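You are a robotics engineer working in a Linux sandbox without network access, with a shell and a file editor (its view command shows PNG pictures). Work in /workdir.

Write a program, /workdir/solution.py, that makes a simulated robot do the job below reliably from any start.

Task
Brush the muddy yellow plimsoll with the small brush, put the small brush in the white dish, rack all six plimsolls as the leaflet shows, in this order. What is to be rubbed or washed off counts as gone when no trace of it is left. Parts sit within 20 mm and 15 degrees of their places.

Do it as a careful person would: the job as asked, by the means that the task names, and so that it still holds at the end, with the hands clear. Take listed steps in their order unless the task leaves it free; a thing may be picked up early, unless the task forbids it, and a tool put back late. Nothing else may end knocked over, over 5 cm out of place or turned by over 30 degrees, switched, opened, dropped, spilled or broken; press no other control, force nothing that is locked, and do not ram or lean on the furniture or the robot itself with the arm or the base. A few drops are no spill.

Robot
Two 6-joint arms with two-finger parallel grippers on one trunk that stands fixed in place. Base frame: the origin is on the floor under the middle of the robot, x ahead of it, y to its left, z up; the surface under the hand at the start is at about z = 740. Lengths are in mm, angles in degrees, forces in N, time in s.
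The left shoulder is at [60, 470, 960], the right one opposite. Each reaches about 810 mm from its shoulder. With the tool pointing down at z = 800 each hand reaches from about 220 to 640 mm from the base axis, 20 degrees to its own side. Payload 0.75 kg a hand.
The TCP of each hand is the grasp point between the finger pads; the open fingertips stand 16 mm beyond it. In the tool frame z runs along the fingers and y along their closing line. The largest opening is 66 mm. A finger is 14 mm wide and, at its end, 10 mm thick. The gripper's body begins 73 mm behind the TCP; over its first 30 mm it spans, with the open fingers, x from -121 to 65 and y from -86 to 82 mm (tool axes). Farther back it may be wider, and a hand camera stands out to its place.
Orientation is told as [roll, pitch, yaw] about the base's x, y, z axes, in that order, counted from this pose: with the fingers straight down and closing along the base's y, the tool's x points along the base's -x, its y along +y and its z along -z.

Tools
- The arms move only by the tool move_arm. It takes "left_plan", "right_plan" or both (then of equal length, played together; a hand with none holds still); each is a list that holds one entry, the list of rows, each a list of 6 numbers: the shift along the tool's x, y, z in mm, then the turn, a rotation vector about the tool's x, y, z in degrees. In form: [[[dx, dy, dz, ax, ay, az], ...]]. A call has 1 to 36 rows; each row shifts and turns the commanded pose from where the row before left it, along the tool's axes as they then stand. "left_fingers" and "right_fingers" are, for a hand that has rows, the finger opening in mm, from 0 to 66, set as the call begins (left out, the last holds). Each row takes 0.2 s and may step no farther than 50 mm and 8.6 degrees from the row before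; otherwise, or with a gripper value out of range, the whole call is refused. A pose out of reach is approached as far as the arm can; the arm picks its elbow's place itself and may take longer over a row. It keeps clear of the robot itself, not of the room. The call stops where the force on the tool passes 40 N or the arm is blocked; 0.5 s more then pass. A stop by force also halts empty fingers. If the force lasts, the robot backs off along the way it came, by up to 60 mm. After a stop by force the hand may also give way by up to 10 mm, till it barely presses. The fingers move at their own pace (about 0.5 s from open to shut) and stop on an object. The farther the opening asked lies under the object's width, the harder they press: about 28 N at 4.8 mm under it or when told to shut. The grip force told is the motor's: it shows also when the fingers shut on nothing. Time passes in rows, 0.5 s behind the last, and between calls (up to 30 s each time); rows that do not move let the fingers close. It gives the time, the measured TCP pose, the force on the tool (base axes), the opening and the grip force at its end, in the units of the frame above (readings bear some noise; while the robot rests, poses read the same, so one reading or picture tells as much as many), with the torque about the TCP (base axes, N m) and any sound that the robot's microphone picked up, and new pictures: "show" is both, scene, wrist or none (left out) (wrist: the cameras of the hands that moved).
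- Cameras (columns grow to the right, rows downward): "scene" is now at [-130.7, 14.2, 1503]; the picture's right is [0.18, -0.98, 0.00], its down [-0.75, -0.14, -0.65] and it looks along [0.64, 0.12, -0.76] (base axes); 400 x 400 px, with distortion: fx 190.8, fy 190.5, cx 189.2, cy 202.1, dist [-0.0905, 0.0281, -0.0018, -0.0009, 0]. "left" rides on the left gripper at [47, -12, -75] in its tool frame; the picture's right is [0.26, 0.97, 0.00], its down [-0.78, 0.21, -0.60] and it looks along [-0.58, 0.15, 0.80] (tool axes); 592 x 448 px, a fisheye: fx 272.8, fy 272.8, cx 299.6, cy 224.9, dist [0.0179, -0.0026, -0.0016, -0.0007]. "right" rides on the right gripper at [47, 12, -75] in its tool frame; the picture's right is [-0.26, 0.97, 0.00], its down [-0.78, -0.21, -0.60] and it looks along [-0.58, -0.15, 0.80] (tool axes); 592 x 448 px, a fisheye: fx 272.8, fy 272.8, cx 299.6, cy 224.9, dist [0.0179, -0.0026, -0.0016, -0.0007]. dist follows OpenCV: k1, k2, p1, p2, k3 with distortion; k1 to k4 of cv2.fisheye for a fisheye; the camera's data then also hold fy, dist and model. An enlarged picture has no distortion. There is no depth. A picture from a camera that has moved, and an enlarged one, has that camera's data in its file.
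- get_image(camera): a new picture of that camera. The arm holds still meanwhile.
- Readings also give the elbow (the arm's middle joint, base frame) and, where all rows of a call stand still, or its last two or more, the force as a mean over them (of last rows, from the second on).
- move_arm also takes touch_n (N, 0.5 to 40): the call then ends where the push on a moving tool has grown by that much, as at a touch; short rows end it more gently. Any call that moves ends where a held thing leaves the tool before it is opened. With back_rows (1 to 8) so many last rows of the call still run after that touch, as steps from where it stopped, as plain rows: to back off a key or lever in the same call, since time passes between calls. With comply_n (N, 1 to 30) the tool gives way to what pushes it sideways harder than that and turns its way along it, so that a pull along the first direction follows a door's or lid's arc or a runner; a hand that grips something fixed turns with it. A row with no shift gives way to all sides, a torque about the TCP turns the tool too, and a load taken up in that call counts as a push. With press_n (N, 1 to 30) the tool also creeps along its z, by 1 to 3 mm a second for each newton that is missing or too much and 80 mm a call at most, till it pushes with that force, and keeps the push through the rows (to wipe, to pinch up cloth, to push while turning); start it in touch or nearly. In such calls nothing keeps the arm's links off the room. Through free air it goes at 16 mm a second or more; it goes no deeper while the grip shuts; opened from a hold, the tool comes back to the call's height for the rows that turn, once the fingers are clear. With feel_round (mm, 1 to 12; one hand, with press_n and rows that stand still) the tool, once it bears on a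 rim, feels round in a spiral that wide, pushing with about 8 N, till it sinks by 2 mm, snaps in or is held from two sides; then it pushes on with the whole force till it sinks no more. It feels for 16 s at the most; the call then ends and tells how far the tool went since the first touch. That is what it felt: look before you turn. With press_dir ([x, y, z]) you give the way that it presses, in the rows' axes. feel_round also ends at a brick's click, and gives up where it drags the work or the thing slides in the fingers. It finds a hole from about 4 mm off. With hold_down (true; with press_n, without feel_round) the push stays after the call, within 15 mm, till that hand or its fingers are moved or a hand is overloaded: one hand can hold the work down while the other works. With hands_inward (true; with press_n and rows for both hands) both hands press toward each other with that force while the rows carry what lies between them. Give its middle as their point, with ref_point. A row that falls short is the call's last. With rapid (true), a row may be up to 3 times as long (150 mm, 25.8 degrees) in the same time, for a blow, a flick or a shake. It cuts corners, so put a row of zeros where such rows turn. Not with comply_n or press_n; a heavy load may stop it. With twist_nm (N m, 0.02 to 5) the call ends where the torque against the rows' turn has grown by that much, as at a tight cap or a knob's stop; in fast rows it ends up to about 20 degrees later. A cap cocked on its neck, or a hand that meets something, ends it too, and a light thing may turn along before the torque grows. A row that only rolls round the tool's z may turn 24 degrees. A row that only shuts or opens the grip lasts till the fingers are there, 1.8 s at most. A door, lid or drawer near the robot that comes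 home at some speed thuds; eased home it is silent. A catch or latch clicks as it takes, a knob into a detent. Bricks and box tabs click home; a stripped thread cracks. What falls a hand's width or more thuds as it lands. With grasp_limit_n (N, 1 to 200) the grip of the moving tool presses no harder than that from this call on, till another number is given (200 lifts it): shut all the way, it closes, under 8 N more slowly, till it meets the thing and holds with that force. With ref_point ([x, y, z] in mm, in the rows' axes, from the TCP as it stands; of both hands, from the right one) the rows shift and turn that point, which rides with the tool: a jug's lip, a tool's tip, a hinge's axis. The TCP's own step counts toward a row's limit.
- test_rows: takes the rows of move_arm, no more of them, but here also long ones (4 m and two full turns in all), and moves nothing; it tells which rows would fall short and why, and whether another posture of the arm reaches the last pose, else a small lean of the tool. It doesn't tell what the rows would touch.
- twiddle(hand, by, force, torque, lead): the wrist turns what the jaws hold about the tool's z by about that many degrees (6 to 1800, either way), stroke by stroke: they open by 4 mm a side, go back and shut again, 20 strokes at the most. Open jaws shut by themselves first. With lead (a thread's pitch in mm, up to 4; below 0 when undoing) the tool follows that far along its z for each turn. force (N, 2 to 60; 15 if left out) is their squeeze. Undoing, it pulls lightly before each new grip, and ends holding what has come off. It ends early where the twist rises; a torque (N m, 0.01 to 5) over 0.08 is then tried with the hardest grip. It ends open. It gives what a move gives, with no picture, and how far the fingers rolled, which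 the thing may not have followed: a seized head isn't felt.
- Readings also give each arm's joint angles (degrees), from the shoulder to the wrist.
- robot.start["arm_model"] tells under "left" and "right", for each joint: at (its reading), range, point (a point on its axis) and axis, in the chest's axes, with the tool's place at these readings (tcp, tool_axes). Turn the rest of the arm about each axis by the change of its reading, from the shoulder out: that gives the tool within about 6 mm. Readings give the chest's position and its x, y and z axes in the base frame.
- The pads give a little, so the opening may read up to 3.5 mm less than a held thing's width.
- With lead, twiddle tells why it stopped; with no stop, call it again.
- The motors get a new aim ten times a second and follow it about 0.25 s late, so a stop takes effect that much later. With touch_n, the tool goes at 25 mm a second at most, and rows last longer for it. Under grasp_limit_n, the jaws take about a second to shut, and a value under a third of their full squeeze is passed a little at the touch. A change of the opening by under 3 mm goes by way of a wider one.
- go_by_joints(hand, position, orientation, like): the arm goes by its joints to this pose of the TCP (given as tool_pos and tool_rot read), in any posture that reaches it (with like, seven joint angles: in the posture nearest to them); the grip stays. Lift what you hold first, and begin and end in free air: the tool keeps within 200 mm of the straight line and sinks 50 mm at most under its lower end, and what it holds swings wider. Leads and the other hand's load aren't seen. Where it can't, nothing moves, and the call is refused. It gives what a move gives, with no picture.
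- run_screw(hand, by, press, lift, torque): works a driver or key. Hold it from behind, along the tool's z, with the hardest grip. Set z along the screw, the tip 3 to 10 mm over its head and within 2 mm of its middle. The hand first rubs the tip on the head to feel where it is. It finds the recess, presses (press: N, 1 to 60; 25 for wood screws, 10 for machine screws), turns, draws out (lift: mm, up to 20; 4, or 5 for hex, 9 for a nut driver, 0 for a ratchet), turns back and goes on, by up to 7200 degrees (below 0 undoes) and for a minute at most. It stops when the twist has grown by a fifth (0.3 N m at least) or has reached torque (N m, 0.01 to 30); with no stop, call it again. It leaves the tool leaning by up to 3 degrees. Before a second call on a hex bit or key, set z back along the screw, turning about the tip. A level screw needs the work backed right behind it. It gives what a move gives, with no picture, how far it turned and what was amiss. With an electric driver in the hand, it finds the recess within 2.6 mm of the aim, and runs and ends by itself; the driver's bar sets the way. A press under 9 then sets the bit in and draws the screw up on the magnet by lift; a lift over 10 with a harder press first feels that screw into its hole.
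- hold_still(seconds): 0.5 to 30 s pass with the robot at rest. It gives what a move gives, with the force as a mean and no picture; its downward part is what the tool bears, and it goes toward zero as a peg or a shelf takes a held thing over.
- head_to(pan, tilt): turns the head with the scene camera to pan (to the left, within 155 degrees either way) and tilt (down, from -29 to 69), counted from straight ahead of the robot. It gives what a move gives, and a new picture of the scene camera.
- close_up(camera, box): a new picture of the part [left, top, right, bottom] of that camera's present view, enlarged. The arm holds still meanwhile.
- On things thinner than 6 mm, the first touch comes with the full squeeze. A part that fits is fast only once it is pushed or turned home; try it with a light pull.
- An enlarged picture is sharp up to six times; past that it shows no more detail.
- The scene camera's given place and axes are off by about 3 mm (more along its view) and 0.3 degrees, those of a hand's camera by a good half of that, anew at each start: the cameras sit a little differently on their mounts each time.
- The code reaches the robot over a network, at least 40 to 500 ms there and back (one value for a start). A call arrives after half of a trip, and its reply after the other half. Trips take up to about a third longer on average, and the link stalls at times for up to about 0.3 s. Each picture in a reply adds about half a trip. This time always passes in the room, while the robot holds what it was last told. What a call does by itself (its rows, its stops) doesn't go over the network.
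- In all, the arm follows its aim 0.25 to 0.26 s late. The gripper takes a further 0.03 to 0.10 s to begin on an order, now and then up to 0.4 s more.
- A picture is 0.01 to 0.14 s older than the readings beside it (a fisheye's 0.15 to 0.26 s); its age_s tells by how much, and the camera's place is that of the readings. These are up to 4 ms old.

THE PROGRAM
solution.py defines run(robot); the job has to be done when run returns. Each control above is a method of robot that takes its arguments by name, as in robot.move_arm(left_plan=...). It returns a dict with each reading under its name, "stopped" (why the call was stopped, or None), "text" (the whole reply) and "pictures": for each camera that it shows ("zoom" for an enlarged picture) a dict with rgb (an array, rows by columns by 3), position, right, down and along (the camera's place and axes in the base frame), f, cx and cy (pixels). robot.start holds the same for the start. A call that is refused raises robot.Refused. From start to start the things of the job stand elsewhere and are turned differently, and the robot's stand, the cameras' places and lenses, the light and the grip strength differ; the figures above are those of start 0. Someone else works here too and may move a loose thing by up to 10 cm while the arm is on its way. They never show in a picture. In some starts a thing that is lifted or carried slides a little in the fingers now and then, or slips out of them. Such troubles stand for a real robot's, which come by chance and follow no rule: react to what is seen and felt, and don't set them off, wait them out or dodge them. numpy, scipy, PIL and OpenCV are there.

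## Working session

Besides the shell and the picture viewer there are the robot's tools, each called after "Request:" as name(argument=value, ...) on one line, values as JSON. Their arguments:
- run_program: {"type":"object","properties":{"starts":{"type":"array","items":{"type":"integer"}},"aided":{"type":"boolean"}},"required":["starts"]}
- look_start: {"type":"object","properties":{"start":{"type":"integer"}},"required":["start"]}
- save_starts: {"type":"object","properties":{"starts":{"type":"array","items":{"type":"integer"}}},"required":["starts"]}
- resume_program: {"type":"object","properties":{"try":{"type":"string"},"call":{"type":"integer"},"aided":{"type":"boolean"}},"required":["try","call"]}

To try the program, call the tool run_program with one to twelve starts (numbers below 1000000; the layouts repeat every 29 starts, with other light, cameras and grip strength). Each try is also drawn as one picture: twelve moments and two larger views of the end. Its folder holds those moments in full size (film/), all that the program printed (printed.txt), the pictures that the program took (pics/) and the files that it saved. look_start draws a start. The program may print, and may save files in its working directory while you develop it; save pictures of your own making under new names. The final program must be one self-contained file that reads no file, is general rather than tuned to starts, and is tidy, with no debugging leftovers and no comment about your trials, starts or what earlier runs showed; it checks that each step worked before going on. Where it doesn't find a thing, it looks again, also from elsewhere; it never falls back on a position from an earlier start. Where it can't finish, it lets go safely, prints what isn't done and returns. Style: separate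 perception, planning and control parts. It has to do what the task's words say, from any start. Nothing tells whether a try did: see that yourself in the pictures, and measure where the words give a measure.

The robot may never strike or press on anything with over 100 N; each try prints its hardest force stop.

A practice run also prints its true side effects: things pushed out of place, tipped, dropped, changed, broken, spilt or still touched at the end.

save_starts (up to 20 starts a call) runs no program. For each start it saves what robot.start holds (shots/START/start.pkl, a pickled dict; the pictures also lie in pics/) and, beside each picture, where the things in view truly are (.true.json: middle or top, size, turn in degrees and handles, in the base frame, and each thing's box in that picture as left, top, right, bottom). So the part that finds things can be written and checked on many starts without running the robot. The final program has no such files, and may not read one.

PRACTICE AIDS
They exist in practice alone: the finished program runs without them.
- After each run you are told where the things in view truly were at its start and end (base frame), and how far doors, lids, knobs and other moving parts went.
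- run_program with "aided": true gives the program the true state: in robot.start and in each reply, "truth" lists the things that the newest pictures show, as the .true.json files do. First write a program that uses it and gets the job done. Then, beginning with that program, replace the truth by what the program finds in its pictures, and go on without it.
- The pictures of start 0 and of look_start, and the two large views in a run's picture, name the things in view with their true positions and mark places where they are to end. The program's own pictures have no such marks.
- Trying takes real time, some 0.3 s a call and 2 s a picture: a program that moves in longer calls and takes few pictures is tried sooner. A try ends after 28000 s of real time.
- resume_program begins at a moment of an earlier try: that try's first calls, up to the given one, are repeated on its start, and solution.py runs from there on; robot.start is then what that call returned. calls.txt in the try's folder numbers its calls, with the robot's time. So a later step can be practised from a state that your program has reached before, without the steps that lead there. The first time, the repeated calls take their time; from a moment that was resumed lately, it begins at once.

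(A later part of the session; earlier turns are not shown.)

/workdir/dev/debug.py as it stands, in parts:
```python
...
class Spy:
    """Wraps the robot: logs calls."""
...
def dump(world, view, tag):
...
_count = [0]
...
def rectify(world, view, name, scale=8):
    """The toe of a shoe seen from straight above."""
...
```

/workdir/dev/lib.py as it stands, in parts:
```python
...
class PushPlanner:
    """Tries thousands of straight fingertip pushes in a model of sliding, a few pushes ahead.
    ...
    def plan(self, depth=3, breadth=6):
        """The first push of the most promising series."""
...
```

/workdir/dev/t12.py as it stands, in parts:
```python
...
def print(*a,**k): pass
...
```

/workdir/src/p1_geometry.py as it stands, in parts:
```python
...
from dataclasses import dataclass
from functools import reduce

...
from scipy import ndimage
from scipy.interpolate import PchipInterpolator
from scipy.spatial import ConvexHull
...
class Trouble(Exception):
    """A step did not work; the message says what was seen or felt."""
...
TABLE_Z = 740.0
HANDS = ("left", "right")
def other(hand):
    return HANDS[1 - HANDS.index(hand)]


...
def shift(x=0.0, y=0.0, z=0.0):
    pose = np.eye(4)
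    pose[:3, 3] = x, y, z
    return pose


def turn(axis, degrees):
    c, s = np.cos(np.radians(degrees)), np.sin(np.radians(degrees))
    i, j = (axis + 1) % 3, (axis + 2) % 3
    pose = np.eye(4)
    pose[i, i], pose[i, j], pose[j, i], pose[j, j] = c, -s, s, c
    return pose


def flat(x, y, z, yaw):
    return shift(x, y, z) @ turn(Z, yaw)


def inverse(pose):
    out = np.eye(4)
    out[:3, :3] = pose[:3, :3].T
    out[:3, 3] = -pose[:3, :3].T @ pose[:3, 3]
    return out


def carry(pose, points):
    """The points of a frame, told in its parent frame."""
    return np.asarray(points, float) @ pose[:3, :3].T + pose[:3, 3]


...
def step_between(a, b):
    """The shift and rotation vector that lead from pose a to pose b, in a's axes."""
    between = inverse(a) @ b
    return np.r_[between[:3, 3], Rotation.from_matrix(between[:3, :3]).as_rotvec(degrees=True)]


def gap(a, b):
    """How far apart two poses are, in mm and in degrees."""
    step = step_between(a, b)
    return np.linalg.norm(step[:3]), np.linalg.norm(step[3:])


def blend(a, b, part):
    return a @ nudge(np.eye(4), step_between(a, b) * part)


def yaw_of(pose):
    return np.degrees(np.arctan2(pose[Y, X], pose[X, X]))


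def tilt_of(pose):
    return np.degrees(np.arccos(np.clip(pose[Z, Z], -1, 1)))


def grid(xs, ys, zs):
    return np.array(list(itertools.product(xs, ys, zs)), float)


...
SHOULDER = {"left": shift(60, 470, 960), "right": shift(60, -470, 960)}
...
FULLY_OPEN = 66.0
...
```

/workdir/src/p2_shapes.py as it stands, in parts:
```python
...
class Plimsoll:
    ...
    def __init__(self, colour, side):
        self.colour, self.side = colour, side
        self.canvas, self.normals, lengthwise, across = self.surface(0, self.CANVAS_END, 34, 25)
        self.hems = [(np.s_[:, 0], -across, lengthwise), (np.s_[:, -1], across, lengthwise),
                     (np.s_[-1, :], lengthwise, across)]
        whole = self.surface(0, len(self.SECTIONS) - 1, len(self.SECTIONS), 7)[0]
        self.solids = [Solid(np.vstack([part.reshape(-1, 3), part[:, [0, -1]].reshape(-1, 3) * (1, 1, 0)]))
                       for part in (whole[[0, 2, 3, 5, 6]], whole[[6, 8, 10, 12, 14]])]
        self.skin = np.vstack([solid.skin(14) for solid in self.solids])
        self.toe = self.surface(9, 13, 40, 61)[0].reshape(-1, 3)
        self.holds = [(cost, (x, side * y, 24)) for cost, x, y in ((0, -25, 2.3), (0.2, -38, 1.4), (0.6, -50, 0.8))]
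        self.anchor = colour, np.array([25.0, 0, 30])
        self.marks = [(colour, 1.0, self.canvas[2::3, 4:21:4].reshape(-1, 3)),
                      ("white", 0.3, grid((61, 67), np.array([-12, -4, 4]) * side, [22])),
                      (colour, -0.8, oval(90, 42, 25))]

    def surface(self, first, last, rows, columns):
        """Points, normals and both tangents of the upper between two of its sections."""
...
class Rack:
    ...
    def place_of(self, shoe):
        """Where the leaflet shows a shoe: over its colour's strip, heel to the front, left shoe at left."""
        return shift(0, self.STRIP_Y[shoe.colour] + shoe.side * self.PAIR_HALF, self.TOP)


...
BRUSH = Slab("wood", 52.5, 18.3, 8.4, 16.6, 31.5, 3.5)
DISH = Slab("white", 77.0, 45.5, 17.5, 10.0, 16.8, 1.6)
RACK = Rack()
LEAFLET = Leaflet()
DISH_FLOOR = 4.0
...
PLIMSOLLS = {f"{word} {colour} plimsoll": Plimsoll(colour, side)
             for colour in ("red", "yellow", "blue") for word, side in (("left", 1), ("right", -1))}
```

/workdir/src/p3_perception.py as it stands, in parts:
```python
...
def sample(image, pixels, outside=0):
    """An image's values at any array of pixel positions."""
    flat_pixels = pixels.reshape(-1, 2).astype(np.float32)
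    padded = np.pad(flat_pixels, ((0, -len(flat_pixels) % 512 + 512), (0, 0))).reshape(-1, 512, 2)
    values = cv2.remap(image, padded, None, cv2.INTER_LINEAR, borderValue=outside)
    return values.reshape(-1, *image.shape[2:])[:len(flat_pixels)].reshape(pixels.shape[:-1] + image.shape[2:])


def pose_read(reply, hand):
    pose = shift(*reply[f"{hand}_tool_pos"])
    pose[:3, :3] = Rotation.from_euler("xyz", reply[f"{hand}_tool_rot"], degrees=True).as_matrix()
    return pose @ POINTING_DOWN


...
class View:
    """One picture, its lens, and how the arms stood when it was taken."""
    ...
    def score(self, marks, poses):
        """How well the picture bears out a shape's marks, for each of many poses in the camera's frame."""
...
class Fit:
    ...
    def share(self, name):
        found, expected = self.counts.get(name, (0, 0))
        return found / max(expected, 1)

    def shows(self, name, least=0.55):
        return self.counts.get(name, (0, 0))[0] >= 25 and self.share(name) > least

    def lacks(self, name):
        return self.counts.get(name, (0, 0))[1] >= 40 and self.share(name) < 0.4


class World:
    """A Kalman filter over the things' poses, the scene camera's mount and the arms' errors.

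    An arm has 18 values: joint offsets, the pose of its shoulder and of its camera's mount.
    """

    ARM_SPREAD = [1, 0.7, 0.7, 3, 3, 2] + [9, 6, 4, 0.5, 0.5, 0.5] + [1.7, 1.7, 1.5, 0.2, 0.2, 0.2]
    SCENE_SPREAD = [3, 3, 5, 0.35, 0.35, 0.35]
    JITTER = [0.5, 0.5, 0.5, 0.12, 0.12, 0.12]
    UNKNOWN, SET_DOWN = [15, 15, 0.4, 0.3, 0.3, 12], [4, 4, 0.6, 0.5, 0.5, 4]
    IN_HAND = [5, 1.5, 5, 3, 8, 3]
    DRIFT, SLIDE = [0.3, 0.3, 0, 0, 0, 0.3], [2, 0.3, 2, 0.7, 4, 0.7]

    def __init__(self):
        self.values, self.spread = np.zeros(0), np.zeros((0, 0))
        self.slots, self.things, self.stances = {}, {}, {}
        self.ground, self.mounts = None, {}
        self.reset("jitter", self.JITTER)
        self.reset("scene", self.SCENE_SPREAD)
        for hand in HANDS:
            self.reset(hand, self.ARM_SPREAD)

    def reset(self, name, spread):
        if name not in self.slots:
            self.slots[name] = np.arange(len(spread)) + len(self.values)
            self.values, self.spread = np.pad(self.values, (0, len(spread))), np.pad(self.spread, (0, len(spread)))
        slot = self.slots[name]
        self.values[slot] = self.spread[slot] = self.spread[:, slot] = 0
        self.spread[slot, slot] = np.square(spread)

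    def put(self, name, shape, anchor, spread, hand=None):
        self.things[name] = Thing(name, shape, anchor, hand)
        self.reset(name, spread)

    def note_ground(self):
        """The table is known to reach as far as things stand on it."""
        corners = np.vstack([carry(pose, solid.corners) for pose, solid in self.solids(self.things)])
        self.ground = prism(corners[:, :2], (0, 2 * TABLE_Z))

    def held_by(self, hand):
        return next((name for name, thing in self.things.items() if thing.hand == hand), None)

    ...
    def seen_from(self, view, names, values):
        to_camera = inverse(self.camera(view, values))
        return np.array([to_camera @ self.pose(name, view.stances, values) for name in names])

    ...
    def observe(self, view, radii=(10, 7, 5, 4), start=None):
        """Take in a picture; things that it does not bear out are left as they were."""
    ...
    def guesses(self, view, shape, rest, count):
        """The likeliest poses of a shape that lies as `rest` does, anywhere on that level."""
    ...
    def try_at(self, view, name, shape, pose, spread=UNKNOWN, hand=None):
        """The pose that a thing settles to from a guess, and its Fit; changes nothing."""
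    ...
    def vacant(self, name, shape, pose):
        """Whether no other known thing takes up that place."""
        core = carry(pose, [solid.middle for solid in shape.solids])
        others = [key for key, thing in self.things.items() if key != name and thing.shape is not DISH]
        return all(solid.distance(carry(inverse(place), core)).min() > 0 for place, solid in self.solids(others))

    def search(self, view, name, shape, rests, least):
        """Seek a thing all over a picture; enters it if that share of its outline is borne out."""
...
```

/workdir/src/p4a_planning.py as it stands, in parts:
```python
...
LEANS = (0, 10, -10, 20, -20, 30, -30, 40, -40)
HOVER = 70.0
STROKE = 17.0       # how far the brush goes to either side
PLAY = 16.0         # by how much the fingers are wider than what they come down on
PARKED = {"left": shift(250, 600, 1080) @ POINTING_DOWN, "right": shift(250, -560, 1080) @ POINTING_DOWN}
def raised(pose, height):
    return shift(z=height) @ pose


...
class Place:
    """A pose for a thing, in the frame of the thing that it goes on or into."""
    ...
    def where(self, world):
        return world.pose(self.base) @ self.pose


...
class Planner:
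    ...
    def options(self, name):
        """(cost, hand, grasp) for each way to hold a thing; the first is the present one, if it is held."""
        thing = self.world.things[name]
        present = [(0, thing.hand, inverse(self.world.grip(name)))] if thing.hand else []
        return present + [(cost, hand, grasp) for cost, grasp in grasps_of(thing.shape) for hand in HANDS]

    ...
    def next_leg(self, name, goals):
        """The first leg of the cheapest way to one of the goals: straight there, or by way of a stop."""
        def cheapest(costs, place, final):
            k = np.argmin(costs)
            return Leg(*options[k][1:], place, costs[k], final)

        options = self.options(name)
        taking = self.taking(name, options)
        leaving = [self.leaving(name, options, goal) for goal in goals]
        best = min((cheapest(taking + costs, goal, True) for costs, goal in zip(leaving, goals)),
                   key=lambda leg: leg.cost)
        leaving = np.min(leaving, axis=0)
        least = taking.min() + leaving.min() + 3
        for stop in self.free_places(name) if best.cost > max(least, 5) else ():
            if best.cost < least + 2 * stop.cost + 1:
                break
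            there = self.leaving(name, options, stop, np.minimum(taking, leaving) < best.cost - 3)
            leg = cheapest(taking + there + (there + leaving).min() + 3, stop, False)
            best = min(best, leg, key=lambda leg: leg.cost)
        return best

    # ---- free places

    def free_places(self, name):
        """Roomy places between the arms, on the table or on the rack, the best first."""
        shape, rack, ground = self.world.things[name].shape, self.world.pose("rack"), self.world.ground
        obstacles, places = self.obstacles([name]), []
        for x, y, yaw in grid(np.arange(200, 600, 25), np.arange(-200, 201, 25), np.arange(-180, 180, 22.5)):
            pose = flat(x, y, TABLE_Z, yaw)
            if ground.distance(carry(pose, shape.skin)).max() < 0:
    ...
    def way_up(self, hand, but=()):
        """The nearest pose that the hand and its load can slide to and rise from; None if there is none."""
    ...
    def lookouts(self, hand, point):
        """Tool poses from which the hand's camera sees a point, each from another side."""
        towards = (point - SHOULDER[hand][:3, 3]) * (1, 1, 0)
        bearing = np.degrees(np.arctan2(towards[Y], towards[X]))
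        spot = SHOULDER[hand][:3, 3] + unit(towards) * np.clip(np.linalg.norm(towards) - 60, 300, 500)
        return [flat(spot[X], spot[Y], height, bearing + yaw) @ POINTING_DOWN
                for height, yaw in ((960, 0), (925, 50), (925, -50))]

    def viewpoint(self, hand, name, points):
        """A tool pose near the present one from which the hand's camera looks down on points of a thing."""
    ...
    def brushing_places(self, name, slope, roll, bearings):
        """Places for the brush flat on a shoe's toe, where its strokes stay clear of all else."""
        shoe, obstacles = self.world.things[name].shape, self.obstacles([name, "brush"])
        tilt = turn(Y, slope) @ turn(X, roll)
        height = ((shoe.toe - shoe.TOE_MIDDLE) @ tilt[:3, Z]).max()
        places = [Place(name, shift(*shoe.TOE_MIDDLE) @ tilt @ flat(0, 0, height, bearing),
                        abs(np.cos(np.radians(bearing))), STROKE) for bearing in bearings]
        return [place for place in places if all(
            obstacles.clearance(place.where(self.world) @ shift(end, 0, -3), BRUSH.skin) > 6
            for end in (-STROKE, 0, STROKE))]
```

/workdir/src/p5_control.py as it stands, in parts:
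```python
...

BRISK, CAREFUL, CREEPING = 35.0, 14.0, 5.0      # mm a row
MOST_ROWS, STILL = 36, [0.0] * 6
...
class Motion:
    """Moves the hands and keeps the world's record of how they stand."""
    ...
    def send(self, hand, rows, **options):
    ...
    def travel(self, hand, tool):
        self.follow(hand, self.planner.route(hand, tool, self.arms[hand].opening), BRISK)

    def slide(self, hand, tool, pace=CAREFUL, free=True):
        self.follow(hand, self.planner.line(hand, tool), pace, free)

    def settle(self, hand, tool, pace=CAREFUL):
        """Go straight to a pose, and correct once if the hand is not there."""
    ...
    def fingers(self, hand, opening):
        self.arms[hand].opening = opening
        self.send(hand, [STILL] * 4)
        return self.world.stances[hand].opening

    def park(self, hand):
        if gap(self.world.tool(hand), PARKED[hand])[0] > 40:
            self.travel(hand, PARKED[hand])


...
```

View /workdir/dev/m.png

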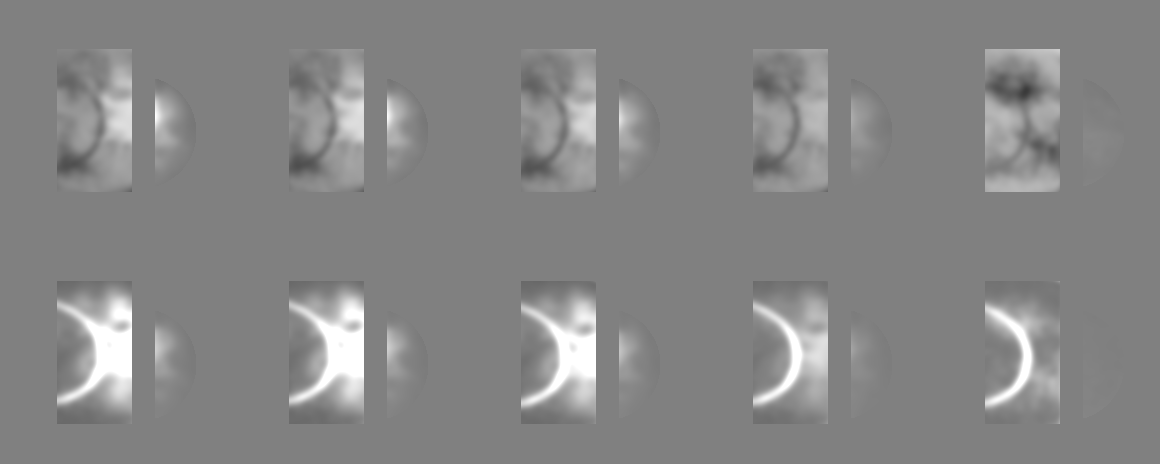

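```bash
cd /workdir && python3 - <<'E'
p='src/p4a_planning.py'; s=open(p).read()
old=s[s.index("        options = self.options(name)\n        taking = self.taking"):s.index("    # ---- free places")]
new='''        options = self.options(name)
        taking = self.taking(name, options)
        best = min((cheapest(taking + self.leaving(name, options, goal, taking < 6), goal, True) for goal in goals),
                   key=lambda leg: leg.cost)
        if best.cost < taking.min() + DETOUR + 1:
            return best
        leaving = np.min([self.leaving(name, options, goal) for goal in goals[::len(goals) // 12 + 1]], axis=0)
        for stop in self.free_places(name):
            if best.cost <= taking.min() + leaving.min() + DETOUR + 2 * stop.cost + 1:
                break
            there = self.leaving(name, options, stop, np.minimum(taking, leaving) < best.cost - DETOUR)
            leg = cheapest(taking + there + (there + leaving).min() + DETOUR, stop, False)
            best = min(best, leg, key=lambda leg: leg.cost)
        return best

'''
s=s.replace(old,new)
s=s.replace("taking < 6), goal","taking < np.inf), goal")
s=s.replace("HOVER = 70.0\n","HOVER = 70.0\nDETOUR = 3.0        # the cost of setting a thing down on the way\n")
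open(p,'w').write(s)

p='src/p3_perception.py'; s=open(p).read()
s=s.replace('''    def held_by(self, hand):
''','''    def loosen(self, name, spread):
        """The thing may have moved by about so much."""
        self.spread[self.slots[name], self.slots[name]] += np.square(spread)

    def forget(self, name):
        self.last_seen[name] = self.pose(name)[:3, 3]
        del self.things[name]

    def held_by(self, hand):
''')
s=s.replace("self.ground, self.mounts = None, {}","self.ground, self.mounts, self.last_seen = None, {}, {}")
s=s.replace('''                slot = self.slots[name]
                self.spread[slot, slot] += np.square(self.SLIDE if thing.hand else self.DRIFT)
''','''                self.loosen(name, self.SLIDE if thing.hand else self.DRIFT)
''')
s=s.rstrip('\n')+'''

    def search_in_hand(self, view, name):
        """Seek a held thing that has slid or swung between the fingers."""
        thing, best, least = self.things[name], None, 0.6
        grips = np.array([shift(x, 0, z) @ turn(Y, swing) @ self.grip(name)
                          for x, z, swing in grid(np.arange(-30, 31, 6), (-6, 0, 6, 12), np.arange(-70, 71, 7))])
        scores = view.score(thing.shape.marks, inverse(self.camera(view)) @ self.tool(thing.hand) @ grips)
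        for guess in grips[np.argsort(-scores)[:40:8]]:
            grip, fit = self.try_at(view, name, thing.shape, guess, self.IN_HAND, thing.hand)
            if fit.shows(name, least):
                best, least = grip, fit.share(name)
        if best is not None:
            self.put(name, thing.shape, best, self.IN_HAND, thing.hand)
            self.observe(view)
        return best is not None

    # ---- mud

    def mud(self, view, name):
        """How brown the worst spot of a shoe's toe is: 1 is a trace that can just be told from clean."""
        shoe = self.things[name].shape
        x, y = np.meshgrid(np.arange(28, 72, 0.25), np.arange(-22, 22, 0.25))
        points = np.stack([x, y, griddata(shoe.toe[:, :2], shoe.toe[:, Z], (x, y), fill_value=13)], -1)
        toe = sample(view.rgb, view.pixels(carry(self.seen_from(view, [name], self.values)[0], points)))
        r, g, b = np.moveaxis(cv2.GaussianBlur(toe.astype(np.float32), (0, 0), 2) + 4, -1, 0)
        cap = (x > 58.5) & (np.hypot(x - 55, y + 4 * shoe.side) < 14)
        canvas = (x > 34) & (x < 53) & (abs(y + shoe.side) < 18)
        brown = cv2.GaussianBlur(np.log(r / g), (0, 0), 3)[cap]
        dull = cv2.GaussianBlur(ndimage.grey_opening(b / g, 13), (0, 0), 3)[canvas & (g < np.percentile(g[canvas], 70))]
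        self.debug = toe, np.ptp(np.percentile(brown, (25, 98))), np.ptp(np.percentile(dull, (25, 98)))
        return max(np.ptp(np.percentile(brown, (25, 98))) / 0.014, np.ptp(np.percentile(dull, (25, 98))) / 0.07)

'''
open(p,'w').write(s)
p='src/p1_geometry.py'; s=open(p).read()
s=s.replace("from scipy.interpolate import PchipInterpolator","from scipy.interpolate import PchipInterpolator, griddata")
open(p,'w').write(s)
p='src/p2_shapes.py'; s=open(p).read()
s=s.replace("self.toe = self.surface(9, 13, 40, 61)[0].reshape(-1, 3)","self.toe = self.surface(8, 14, 30, 41)[0].reshape(-1, 3)")
open(p,'w').write(s)
p='src/p4a_planning.py'; s=open(p).read()
s=s.replace("height = ((shoe.toe - shoe.TOE_MIDDLE) @ tilt[:3, Z]).max()","height = ((shoe.toe[shoe.toe[:, X] > 34] - shoe.TOE_MIDDLE) @ tilt[:3, Z]).max()")
open(p,'w').write(s)

p='src/p5_control.py'; s=open(p).read()
head=s[:s.index("    def park(self, hand):")]
s=head+'''    def rise(self, hand, but=()):
        """Draw the hand and its load up, sliding out first from under whatever is above them."""
        aside = self.planner.way_up(hand, but)
        if aside is None and self.world.held_by(hand):
            raise Trouble(f"the {self.world.held_by(hand)} can't be lifted from where it is")
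        if aside is not None and max(gap(aside, self.world.tool(hand))) > 1:
            self.slide(hand, raised(aside, 1), CREEPING, free=False)
        self.slide(hand, raised(self.world.tool(hand), HOVER))

    def park(self, hand):
        if gap(self.world.tool(hand), PARKED[hand])[0] > 40:
            self.travel(hand, PARKED[hand])


# =============================================================================
# Control: the cameras
# =============================================================================

SHAPES = {"rack": RACK, "leaflet": LEAFLET, "dish": DISH, **PLIMSOLLS, "brush": BRUSH}
WORK_AREA = grid((170, 760), (-520, 720), [TABLE_Z])


class Lookout:
    """Takes pictures and keeps the world up to date with them."""

    def __init__(self, robot, world, planner, motion):
        self.robot, self.world, self.planner, self.motion = robot, world, planner, motion
        self.head = View("scene", robot.start["pictures"]["scene"], world.stances)
        for hand in HANDS:
            camera = View(hand, robot.start["pictures"][hand], world.stances).pose
            world.mounts[hand] = inverse(pose_read(robot.start, hand)) @ camera

    def from_hand(self, hand):
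        return self.world.view(hand, self.motion.send(hand, [STILL], show="wrist")["pictures"][hand])

    def zoom(self, whole, points, least):
        """An enlarged square of a camera's picture around the points, at least so many pixels wide."""
        pixels = whole.pixels(carry(inverse(self.world.camera(whole)), points))
        size = np.array(whole.rgb.shape[1::-1])
        side = min(max(least, np.ptp(pixels, axis=0).max()), size.min())
        corner = np.clip((pixels.min(0) + pixels.max(0) - side) / 2, 0, size - side)
        reply = self.robot.close_up(camera=whole.camera, box=[int(v) for v in (*corner, *(corner + side))])
        return self.world.view(whole.camera, reply["pictures"]["zoom"])

    def close_view(self, point, taken):
        """The sharpest picture of a place from the head; one already taken, if it is well inside that."""
        for view in taken:
            pixel = view.pixels(carry(inverse(self.world.camera(view)), point))
            if abs(pixel / view.rgb.shape[1::-1] - 0.5).max() < 0.24:
                return view
        taken.append(self.zoom(self.head, [point], 66))
        return taken[-1]

    def missing(self):
        return [name for name in SHAPES if name not in self.world.things]

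    def rests(self, name):
        """The ways in which a thing may be lying."""
        levels = [TABLE_Z] + ([TABLE_Z + RACK.TOP] if name in (*PLIMSOLLS, "brush") else [])
        return [shift(z=level) for level in levels]

    def find_from_head(self, name, overview, taken):
        world, shape, rests = self.world, SHAPES[name], self.rests(name)
        if shape in (RACK, LEAFLET):
            return world.search(overview, name, shape, rests, 0.5)
        tried = []
        for rest in rests:
            for guess in world.guesses(overview, shape, rest, 6):
                if world.vacant(name, shape, guess):
                    view = self.close_view(guess[:3, 3], taken)
                    if view not in tried and world.search(view, name, shape, rests, 0.76):
                        return True
                    tried.append(view)
        return False

    def survey(self):
        """From the head: forget what is gone from its place, and seek all that isn't known."""
        world, taken = self.world, []
        for name in [name for name, thing in world.things.items() if thing.shape not in (RACK, LEAFLET)]:
            if not world.things[name].hand:
                world.loosen(name, World.NUDGED)
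                if world.observe(self.close_view(world.pose(name)[:3, 3], taken)).lacks(name):
                    world.forget(name)
        if self.missing():
            overview, seen = self.zoom(self.head, WORK_AREA, 100), len(taken)
            for name in self.missing():
                self.find_from_head(name, overview, taken)
            for view in taken[seen:]:
                world.observe(view)

    def seek_in(self, view):
        """Seek all that is missing in a hand's picture."""
        for name in self.missing():
            if name != "leaflet":
                self.world.search(view, name, SHAPES[name], self.rests(name), 0.76)
        return not set(self.missing()) - {"leaflet"}

    def roam(self, hands):
        """Seek what is missing with the hands' cameras: where it last was, then along the rack."""
        world = self.world
        spots = [world.last_seen[name] for name in self.missing() if name in world.last_seen]
        spots += list(carry(world.pose("rack"), grid((0, -170), (-220, 220, 0, -400, 400), [0])))
        for spot in spots:
            hand = min(hands, key=lambda hand: np.linalg.norm(SHOULDER[hand][:3, 3] - spot))
            if not world.held_by(other(hand)):
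                self.motion.park(other(hand))
            for tool in self.planner.lookouts(hand, spot):
                self.motion.travel(hand, tool)
                view = self.from_hand(hand)
                world.observe(view)
                if self.seek_in(view):
                    return
        raise Trouble("not found: the " + " and the ".join(self.missing()))

    def calibrate(self, hand):
        """Learn an arm's errors, by looking from three sides at the shoes nearest to it."""
        spots = sorted((self.world.pose(name)[:3, 3] for name in PLIMSOLLS if name in self.world.things),
                       key=lambda spot: np.linalg.norm(spot - SHOULDER[hand][:3, 3]))
        known = 0
        for tool in self.planner.lookouts(hand, np.mean(spots[:3] or [self.world.pose("rack")[:3, 3]], axis=0)):
            self.motion.travel(hand, tool)
            view = self.from_hand(hand)
            known += bool(self.world.observe(view) if known else self.world.calibrate(view))
        if known < 2:
            raise Trouble(f"the {hand} camera's pictures don't match the head's")

    def check(self, hand, name, needed=True):
        """Look with the hand: a thing, and those near the hand, have to be where they are thought to be."""
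        world, view = self.world, self.from_hand(hand)
        fit = world.observe(view)
        if world.things[name].hand and not fit.shows(name) and not world.search_in_hand(view, name):
            raise Trouble(f"the {name} can't be made out in the {hand} hand")
        gone = [key for key, thing in world.things.items() if thing.shape not in (RACK, LEAFLET) and not thing.hand
                and (not fit.shows(key) if key == name and needed else
                     fit.lacks(key) and np.linalg.norm((world.pose(key) - world.tool(hand))[:2, 3]) < 150)]
        if gone:
            for key in gone:
                world.forget(key)
            self.seek_in(view)
            raise Trouble("not where it was: the " + " and the ".join(gone))
        return view

    def mud(self, hand, name):
        """How much mud the hand's camera sees on a shoe's toe."""
        toe = grid((32, 70), (-20, 20), [27])
        self.motion.travel(hand, self.planner.viewpoint(hand, name, toe))
        close = self.zoom(self.check(hand, name), carry(self.world.pose(name), toe + (toe - toe.mean(0)) * 1.2), 75)
        self.world.observe(close)
        return self.world.mud(close, name)


# =============================================================================
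# Control: pushing, taking, brushing and leaving
# =============================================================================

class Handling:
    def __init__(self, world, planner, motion, lookout):
        self.world, self.planner, self.motion, self.lookout = world, planner, motion, lookout

    def push(self, name, push):
        """Come down beside a thing, push it, and see where it has got to."""
        world, motion, hand, before = self.world, self.motion, push.hand, self.world.pose(name)
        motion.arms[hand].opening = push.opening
        motion.travel(hand, raised(push.start, HOVER))
        world.loosen(name, World.NUDGED)
        for height in (48, 0):
            self.lookout.check(hand, name, needed=False)
            if max(gap(before, world.pose(name))) > 4:
                return
            motion.settle(hand, raised(push.start, height))
        motion.slide(hand, push.end, CREEPING, free=False)
        world.put(name, SHAPES[name], push.outcome, World.UNKNOWN)
        motion.slide(hand, blend(push.end, push.start, min(1, 5 / gap(push.end, push.start)[0])), CREEPING, free=False)
        motion.rise(hand, [name])
        world.forget(name)
        motion.fingers(hand, FULLY_OPEN)
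        if not self.lookout.seek_in(self.lookout.from_hand(hand)):
            self.lookout.roam([hand])

    def pick(self, hand, name, grasp):
        """Come down on a thing, looking on the way, shut the fingers on it and lift it."""
        world, motion, shape, before = self.world, self.motion, SHAPES[name], self.world.pose(name)
        motion.arms[hand].opening = shape.width + PLAY
        motion.travel(hand, raised(before @ grasp, HOVER))
        world.loosen(name, World.NUDGED)
        for height in (38, 0):
            self.lookout.check(hand, name)
            if max(gap(before, world.pose(name))) > 8:
                raise Trouble(f"the {name} lies otherwise than was thought")
            motion.settle(hand, raised(world.pose(name) @ grasp, height))
        pose, width = world.pose(name), motion.fingers(hand, 0)
        if abs(width - shape.width) > 9:
            raise Trouble(f"the fingers shut to {width:.0f} mm on the {name}")
        world.put(name, shape, inverse(world.tool(hand)) @ pose, World.IN_HAND, hand)
        motion.rise(hand)
        self.lookout.check(hand, name)

    def tool_for(self, name, place):
        return place.where(self.world) @ inverse(self.world.grip(name))

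    def lower(self, hand, name, place, heights):
        """Bring a held thing over a place and down by stages, looking before each."""
        for height in heights:
            self.lookout.check(hand, name)
            self.motion.settle(hand, raised(self.tool_for(name, place), height))

    def let_go(self, hand):
        """Open the fingers a little and draw them up."""
        world, name = self.world, self.world.held_by(hand)
        pose = world.pose(name)
        self.motion.fingers(hand, min(FULLY_OPEN, world.stances[hand].opening + 12))
        world.put(name, SHAPES[name], flat(*pose[:3, 3], yaw_of(pose)), [4, 4, 3, 2, 2, 4])
        self.motion.rise(hand, [name])

    def place(self, hand, name, place):
        self.motion.travel(hand, raised(self.tool_for(name, place), HOVER))
        self.lower(hand, name, place, (30, 7))
        self.motion.slide(hand, raised(self.tool_for(name, place), -1), CREEPING, free=False)
        self.let_go(hand)
        self.lookout.check(hand, name)

    def scrub(self, hand, place, depth):
        """Bear on a place with the bristles and go to and fro; the soft joints turn depth into force."""
        self.lower(hand, "brush", place, [12])
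        tool, along = raised(self.tool_for("brush", place), -depth), place.where(self.world)[:3, X] * place.stroke
        self.motion.slide(hand, tool, CREEPING, free=False)
        for side in (1, -1) * 3 + (0,):
            self.motion.slide(hand, shift(*along * side) @ tool, SCRUBBING, free=False)
        self.motion.slide(hand, raised(tool, depth + 25))
        self.world.loosen(place.base, World.NUDGED)

    def withdraw(self, hand):
        """After trouble: note what has left the hand, free the fingers, and get clear of the table."""
        world, name, opening = self.world, self.world.held_by(hand), self.world.stances[hand].opening
        if name and opening < 15:
            print(f"the {name} has slipped out of the {hand} hand")
            world.forget(name)
        if not world.held_by(hand) and self.motion.arms[hand].opening < opening - 3:
            self.motion.fingers(hand, min(FULLY_OPEN, opening + 12))
        if world.tool(hand)[Z, 3] < TABLE_Z + 85 + (RACK.TOP if abs((inverse(world.pose("rack")) @ world.tool(hand))[X, 3]) < 120 else 0) - 10:
            self.motion.rise(hand)

'''
s=s.replace("BRISK, CAREFUL, CREEPING = 35.0, 14.0, 5.0 ","BRISK, CAREFUL, SCRUBBING, CREEPING = 35.0, 14.0, 10.0, 5.0 ")
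open(p,'w').write(s)
p='src/p3_perception.py'; s=open(p).read()
s=s.replace("    IN_HAND = [5, 1.5, 5, 3, 8, 3]\n","    IN_HAND, NUDGED = [5, 1.5, 5, 3, 8, 3], [2.5, 2.5, 0, 0, 0, 2.5]\n")
open(p,'w').write(s)
E
cat > src/p6_job.py <<'E'

# =============================================================================
# The job
# =============================================================================

MUDDY = "left yellow plimsoll"
TOUCHES = (15, 0), (22, 0), (15, 9), (15, -9)       # the brush's slope towards the toe, and its roll
GOALS = {"brush": [Place("dish", flat(0, 0, DISH_FLOOR, yaw)) for yaw in (0, 180)],
         **{name: [Place("rack", RACK.place_of(shoe))] for name, shoe in PLIMSOLLS.items()}}


class Job:
    def __init__(self, robot):
        self.robot, self.world = robot, World()
        self.planner = Planner(self.world)
        self.motion = Motion(robot, self.world, self.planner)
        self.lookout = Lookout(robot, self.world, self.planner, self.motion)
        self.handling = Handling(self.world, self.planner, self.motion, self.lookout)
        self.calibrated, self.rounds, self.clean_rounds = set(), 0, 0

    def steps(self):
        return ([("find everything", self.take_stock), ("brush the muddy plimsoll", self.brush_shoe),
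                 ("put the brush in the dish", partial(self.put_away, "brush"))]
                + [(f"rack the {name}", partial(self.put_away, name)) for name in PLIMSOLLS]
                + [("see that all is in its place", self.look_over)])

    def persist(self, step, tries=8):
        """Do a step; after trouble, take stock and go on with it from how things then are."""
        for attempt in range(tries):
            try:
                if attempt:
                    self.recover()
                step()
                return True
            except (Trouble, self.robot.Refused) as trouble:
                print("trouble:", trouble)
        return False

    def recover(self):
        for hand in HANDS:
            self.handling.withdraw(hand)
        self.take_stock()

    def loaded_hands(self):
        return [hand for hand in HANDS if self.world.held_by(hand)]

    def take_stock(self):
        """Know where everything is, and the arms' errors."""
        for hand in HANDS:
            if hand not in self.loaded_hands():
                self.motion.arms[hand].opening = FULLY_OPEN
                self.motion.park(hand)
        self.lookout.survey()
        if "rack" in self.lookout.missing():
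            raise Trouble("the rack was not found")
        for hand in set(HANDS) - self.calibrated:
            self.motion.park(other(hand))
            self.lookout.calibrate(hand)
            self.calibrated.add(hand)
        if set(self.lookout.missing()) - {"leaflet"}:
            self.lookout.roam(self.loaded_hands() or HANDS)
        if self.world.ground is None:
            self.world.note_ground()

    def make_room(self, name):
        """Push a thing, if need be, to where the fingers get round it."""
        for _ in range(10):
            if self.planner.taking(name, self.planner.options(name)).min() < 5:
                return
            push = PushPlanner(self.planner, name).plan()
            if push is None:
                return
            self.motion.park(other(push.hand))
            self.handling.push(name, push)

    def fetch(self, name, goals):
        """Get a thing into a hand that can bring it to one of the goals; returns that last leg."""
        for _ in range(4):
            self.make_room(name)
            leg = self.planner.next_leg(name, goals())
            if not np.isfinite(leg.cost):
                raise Trouble(f"no way was found to move the {name}")
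            self.motion.park(other(leg.hand))
            if not self.world.held_by(leg.hand):
                self.handling.pick(leg.hand, name, leg.grasp)
            if leg.final:
                return leg
            self.handling.place(leg.hand, name, leg.place)
        raise Trouble(f"the {name} gets no nearer to its place")

    def brush_shoe(self):
        """Brush in rounds, until the toe has looked clean after two of them running."""
        while self.clean_rounds < 2:
            if self.rounds > 8:
                raise Trouble("mud still shows on the plimsoll")
            leg = self.fetch("brush", lambda: self.planner.brushing_places(MUDDY, *TOUCHES[0], range(-180, 180, 15)))
            self.motion.travel(leg.hand, raised(self.handling.tool_for("brush", leg.place), 50))
            for slope, roll in TOUCHES:
                for place in self.planner.brushing_places(MUDDY, slope, roll, [yaw_of(leg.place.pose)]):
                    if np.isfinite(self.planner.leaving("brush", self.planner.options("brush")[:1], place)[0]):
                        self.handling.scrub(leg.hand, place, min(7 + 2 * (self.rounds - self.clean_rounds), 14))
            self.motion.slide(leg.hand, raised(self.world.tool(leg.hand), 35))
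            clean = self.lookout.mud(leg.hand, MUDDY) < 1
            self.rounds, self.clean_rounds = self.rounds + 1, self.clean_rounds + 1 if clean else 0

    def in_place(self, name):
        misses = [gap(goal.where(self.world), self.world.pose(name)) for goal in GOALS[name]]
        return not self.world.things[name].hand and any(far < 12 and turned < 10 for far, turned in misses)

    def put_away(self, name):
        for _ in range(3):
            if not self.in_place(name):
                leg = self.fetch(name, lambda: GOALS[name])
                self.handling.place(leg.hand, name, leg.place)
        if not self.in_place(name):
            raise Trouble(f"the {name} does not stay in its place")

    def look_over(self):
        """With the hands clear, see that everything is in its place, and put back what isn't."""
        for _ in range(3):
            self.take_stock()
            astray = sorted((name for name in GOALS if not self.in_place(name)),
                            key=lambda name: not self.world.things[name].hand)
            if not astray:
                return
            for name in astray:
                self.put_away(name)
        raise Trouble("things do not stay in their places")

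    def give_up(self):
        """Set down whatever is held, and take the hands out of the way."""
        for hand in HANDS:
            self.persist(partial(self.handling.set_aside, hand), 2)
            self.persist(partial(self.motion.park, hand), 2)


def run(robot):
    job = Job(robot)
    steps = job.steps()
    for done, (title, step) in enumerate(steps):
        if not job.persist(step):
            job.give_up()
            print("Not done:", "; ".join(title for title, _ in steps[done:]))
            return
    print("The job is done.")
E
sed -i 's/from functools import reduce/from functools import partial, reduce/' src/p1_geometry.py
cat >> src/p5_control.py <<'E'
    def set_aside(self, hand):
        """Put what the hand holds down in the first free place that it reaches."""
        name = self.world.held_by(hand)
        for place in self.planner.free_places(name) if name else ():
            if np.isfinite(self.planner.leaving(name, self.planner.options(name)[:1], place)[0]):
                return self.place(hand, name, place)
        if name:
            self.let_go(hand)

E
cat >> dev/debug.py <<'E'

def short(n): return ''.join(w[0] for w in n.split()) if ' ' in n else n
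def desc(p): return f"({p[0,3]:.0f},{p[1,3]:.0f},{p[2,3]-740:.0f} y{yaw_of(p):.0f} t{tilt_of(p):.0f})"
def wrap(cls, name, before=None, after=None):
    orig = getattr(cls, name)
    def f(self, *a, **k):
        t0 = time.process_time()
        if before: before(self, *a, **k)
        r = orig(self, *a, **k)
        if after: after(self, r, time.process_time() - t0, *a, **k)
        return r
    setattr(cls, name, f)
wrap(Planner, 'next_leg', after=lambda s, l, t, n, g: print(f"LEG {short(n)} from {desc(s.world.pose(n))} {l.hand} cost {l.cost:.1f} final {l.final} to {desc(l.place.where(s.world))} grasp x {l.grasp[0,3]:.0f} axis {l.grasp[:3,2]} [{t:.0f}s]"))
wrap(PushPlanner, 'plan', after=lambda s, p, t: print("PUSH", p and f"{p.hand} open {p.opening} {p.start[:3,3]} -> {p.end[:3,3]} axis {p.start[:3,2].round(2)} from {desc(s.chart.frame @ flat(0,0,0,np.degrees(s.state[2])))} expect {desc(p.outcome)} [{t:.0f}s]"))
wrap(Handling, 'push', after=lambda s, r, t, n, p: print("PUSHED to", n in s.world.things and desc(s.world.pose(n))))
wrap(Handling, 'place', after=lambda s, r, t, h, n, p: print("PLACED", short(n), step_between(p.where(s.world), s.world.pose(n))))
wrap(Job, 'take_stock', after=lambda s, r, t: print("STOCK", *[short(n) + desc(s.world.pose(n)) for n in s.world.things]))
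_toes = []
def _mud(s, r, t, v, n):
    print(f"MUD {r:.2f} cap {s.debug[1]:.4f} canvas {s.debug[2]:.4f}")
    _toes.append(rectify(s, v, n)); cv2.imwrite('toe.png', np.hstack(_toes)[:, :, ::-1])
wrap(World, 'mud', after=_mud)
def _srch(s, r, t, v, n, *a):
    _count[1] += 1
    print(f"  search {_count[1]} {v.camera} {short(n)}", desc(s.pose(n)) if r else 'none', f'[{t:.1f}s]')
    if not r: dump(s, v, f'srch{_count[1]:03d}')
_count.append(0)
wrap(World, 'search', after=_srch)
wrap(World, 'search_in_hand', after=lambda s, r, t, v, n: print("INHAND", r))
_run = run
def run(robot):
    t0 = time.process_time()
    _run(Spy(robot))
    print('CPU', time.process_time() - t0)
E
echo "" > dev/e0.py; ./dev/build.sh dev/e0.py
```

```text
(no output)
```

Request:
run_program(starts=[0])

```text
start 0: the program ran to its end; ended at 1163 s after 394 calls; force stops 0; side effects: none; picture: runs/018_start0/film.png
truly, at the start (base frame, mm): small brush middle [523.0, -98.0, 756.0], turned 12.0 degrees; muddy yellow plimsoll middle [358.0, 151.0, 763.0], turned -169.0 degrees; dish top [439.0, -258.0, 744.0], turned -53.0 degrees; left red plimsoll middle [359.0, -121.0, 763.0], turned 8.0 degrees; right red plimsoll middle [359.0, 399.0, 763.0], turned -173.0 degrees; right yellow plimsoll middle [365.0, 254.0, 763.0], turned 171.0 degrees; left blue plimsoll middle [334.0, 25.0, 763.0], turned 171.0 degrees; right blue plimsoll middle [394.0, 552.0, 763.0], turned 3.0 degrees; white dish middle [439.0, -258.0, 748.0], turned -53.0 degrees
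truly, at the end (base frame, mm): small brush middle [439.0, -258.0, 760.0], turned 37.0 degrees; muddy yellow plimsoll middle [534.0, 238.0, 825.0], turned -1.0 degrees; dish top [439.0, -258.0, 744.0], turned -53.0 degrees; left red plimsoll middle [535.0, 401.0, 825.0], turned -1.0 degrees; right red plimsoll middle [533.0, 328.0, 825.0], turned 0.0 degrees; right yellow plimsoll middle [533.0, 165.0, 825.0], turned 0.0 degrees; left blue plimsoll middle [531.0, 72.0, 825.0], turned 3.0 degrees; right blue plimsoll middle [362.0, 7.0, 763.0], turned -20.0 degrees
ed: out of reach
  #383 t1128 right rows 11 pos [325.0, 15.6, 873.0] F [-0.2, 1.6, -5.0] w 54.9 g 0.0 
     miss [ 0.5 -2.5 -0.2] q [ 72.  46.  60. -31.  77. -82.] run [-0.  -5.8 -3.   1.3  7.4 -4.8] lag [ 0.01 -1.46 -1.23  0.15  0.72 -0.7 ]
  #384 t1135 right rows 28 pos [253.6, -554.7, 1074.0] F [5.2, -1.7, 1.5] w 65.8 g 0.1 
     miss [-3.7  0.9 -6.8] q [-25. -28. 114.   2.  94. -26.] run [-95.9 -73.5  52.8  31.8  17.3  56.1] lag [ 1.55 -0.29 -1.35 -1.15  0.99  1.75]
  obs 149 scene dish:93/94 brush:59/60
  obs 150 scene rack:58/73 lrp:92/97 rrp:86/99 lyp:67/67
  obs 151 scene rack:58/73 lrp:92/97 rrp:86/99 lyp:67/67
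  obs 152 scene rack:101/113 lrp:57/57 rrp:86/99 lyp:91/91 ryp:98/100 lbp:40/40
  obs 153 scene rack:101/113 lrp:57/57 rrp:86/99 lyp:91/91 ryp:99/101 lbp:40/40
  obs 154 scene rack:108/111 lyp:49/49 ryp:99/101 lbp:85/85 rbp:39/39
  obs 155 scene dish:93/94 brush:59/60
  obs 156 scene rack:64/64 ryp:22/22 lbp:31/31 rbp:95/96
STOCK rack(528,194,-0 y-0 t0) leaflet(687,141,0 y-6 t1) dish(433,-264,1 y38 t1) lrp(530,394,62 y-1 t0) rrp(529,321,62 y-0 t2) lyp(529,231,63 y-1 t1) ryp(528,158,62 y-1 t1) lbp(526,66,61 y3 t0) brush(432,-264,3 y36 t5) rbp(358,0,-1 y-20 t1)
LEG rbp from (358,0,-1 y-20 t1) right cost 1.8 final True to (528,-8,63 y-0 t0) grasp x -38 axis [ 0.5  0.  -0.9] [0s]
  #390 t1150 right rows 28 pos [322.4, 22.6, 832.3] F [-2.6, -12.9, 1.5] w 54.7 g 0.0 
     miss [-1.2  3.6 -0. ] q [ 72.  50.  60. -31.  73. -79.] run [ 97.2  77.7 -53.7 -32.9 -20.6 -52.6] lag [-0.1   0.15 -0.68 -0.18  0.31 -0.77]
  #391 t1151 right rows 1 pos [322.5, 22.7, 832.4] F [-3.6, -13.0, 1.3] w 54.7 g 0.1 
  obs 157 right rack:69/73 ryp:17/17 lbp:25/26 rbp:98/102
  #392 t1154 right rows 7 pos [319.2, 25.5, 807.5] F [-0.8, 1.1, 3.0] w 54.7 g 0.1 
     miss [-3.9  7.2  7.2] q [ 73.  52.  61. -32.  70. -76.] run [-0.2  2.7  1.3 -0.5 -2.7  1.6] lag [-0.07  0.55  0.07 -0.04 -0.06 -0.19]
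  #393 t1156 right rows 6 pos [317.9, 26.0, 806.2] F [1.6, 5.3, 4.4] w 54.7 g 0.1  right hand out of reach, approached as far as the arm can: row 3 (row 3: the arm would meet the robot's body; short by 3.0 mm and 1.0 degrees)
trouble: the right arm stopped: out of reach
  #394 t1163 right rows 28 pos [259.4, -554.0, 1083.5] F [6.2, -2.0, 2.8] w 54.7 g 0.0 
     miss [2.1 1.7 2.6] q [-23. -27. 111.   0.  95. -26.] run [-96.9 -79.6  51.2  32.8  24.8  50.6] lag [-0.16 -1.03  0.66 -0.35 -0.02  0.87]
Not done: rack the right blue plimsoll; see that all is in its place
CPU 236.058443725
```

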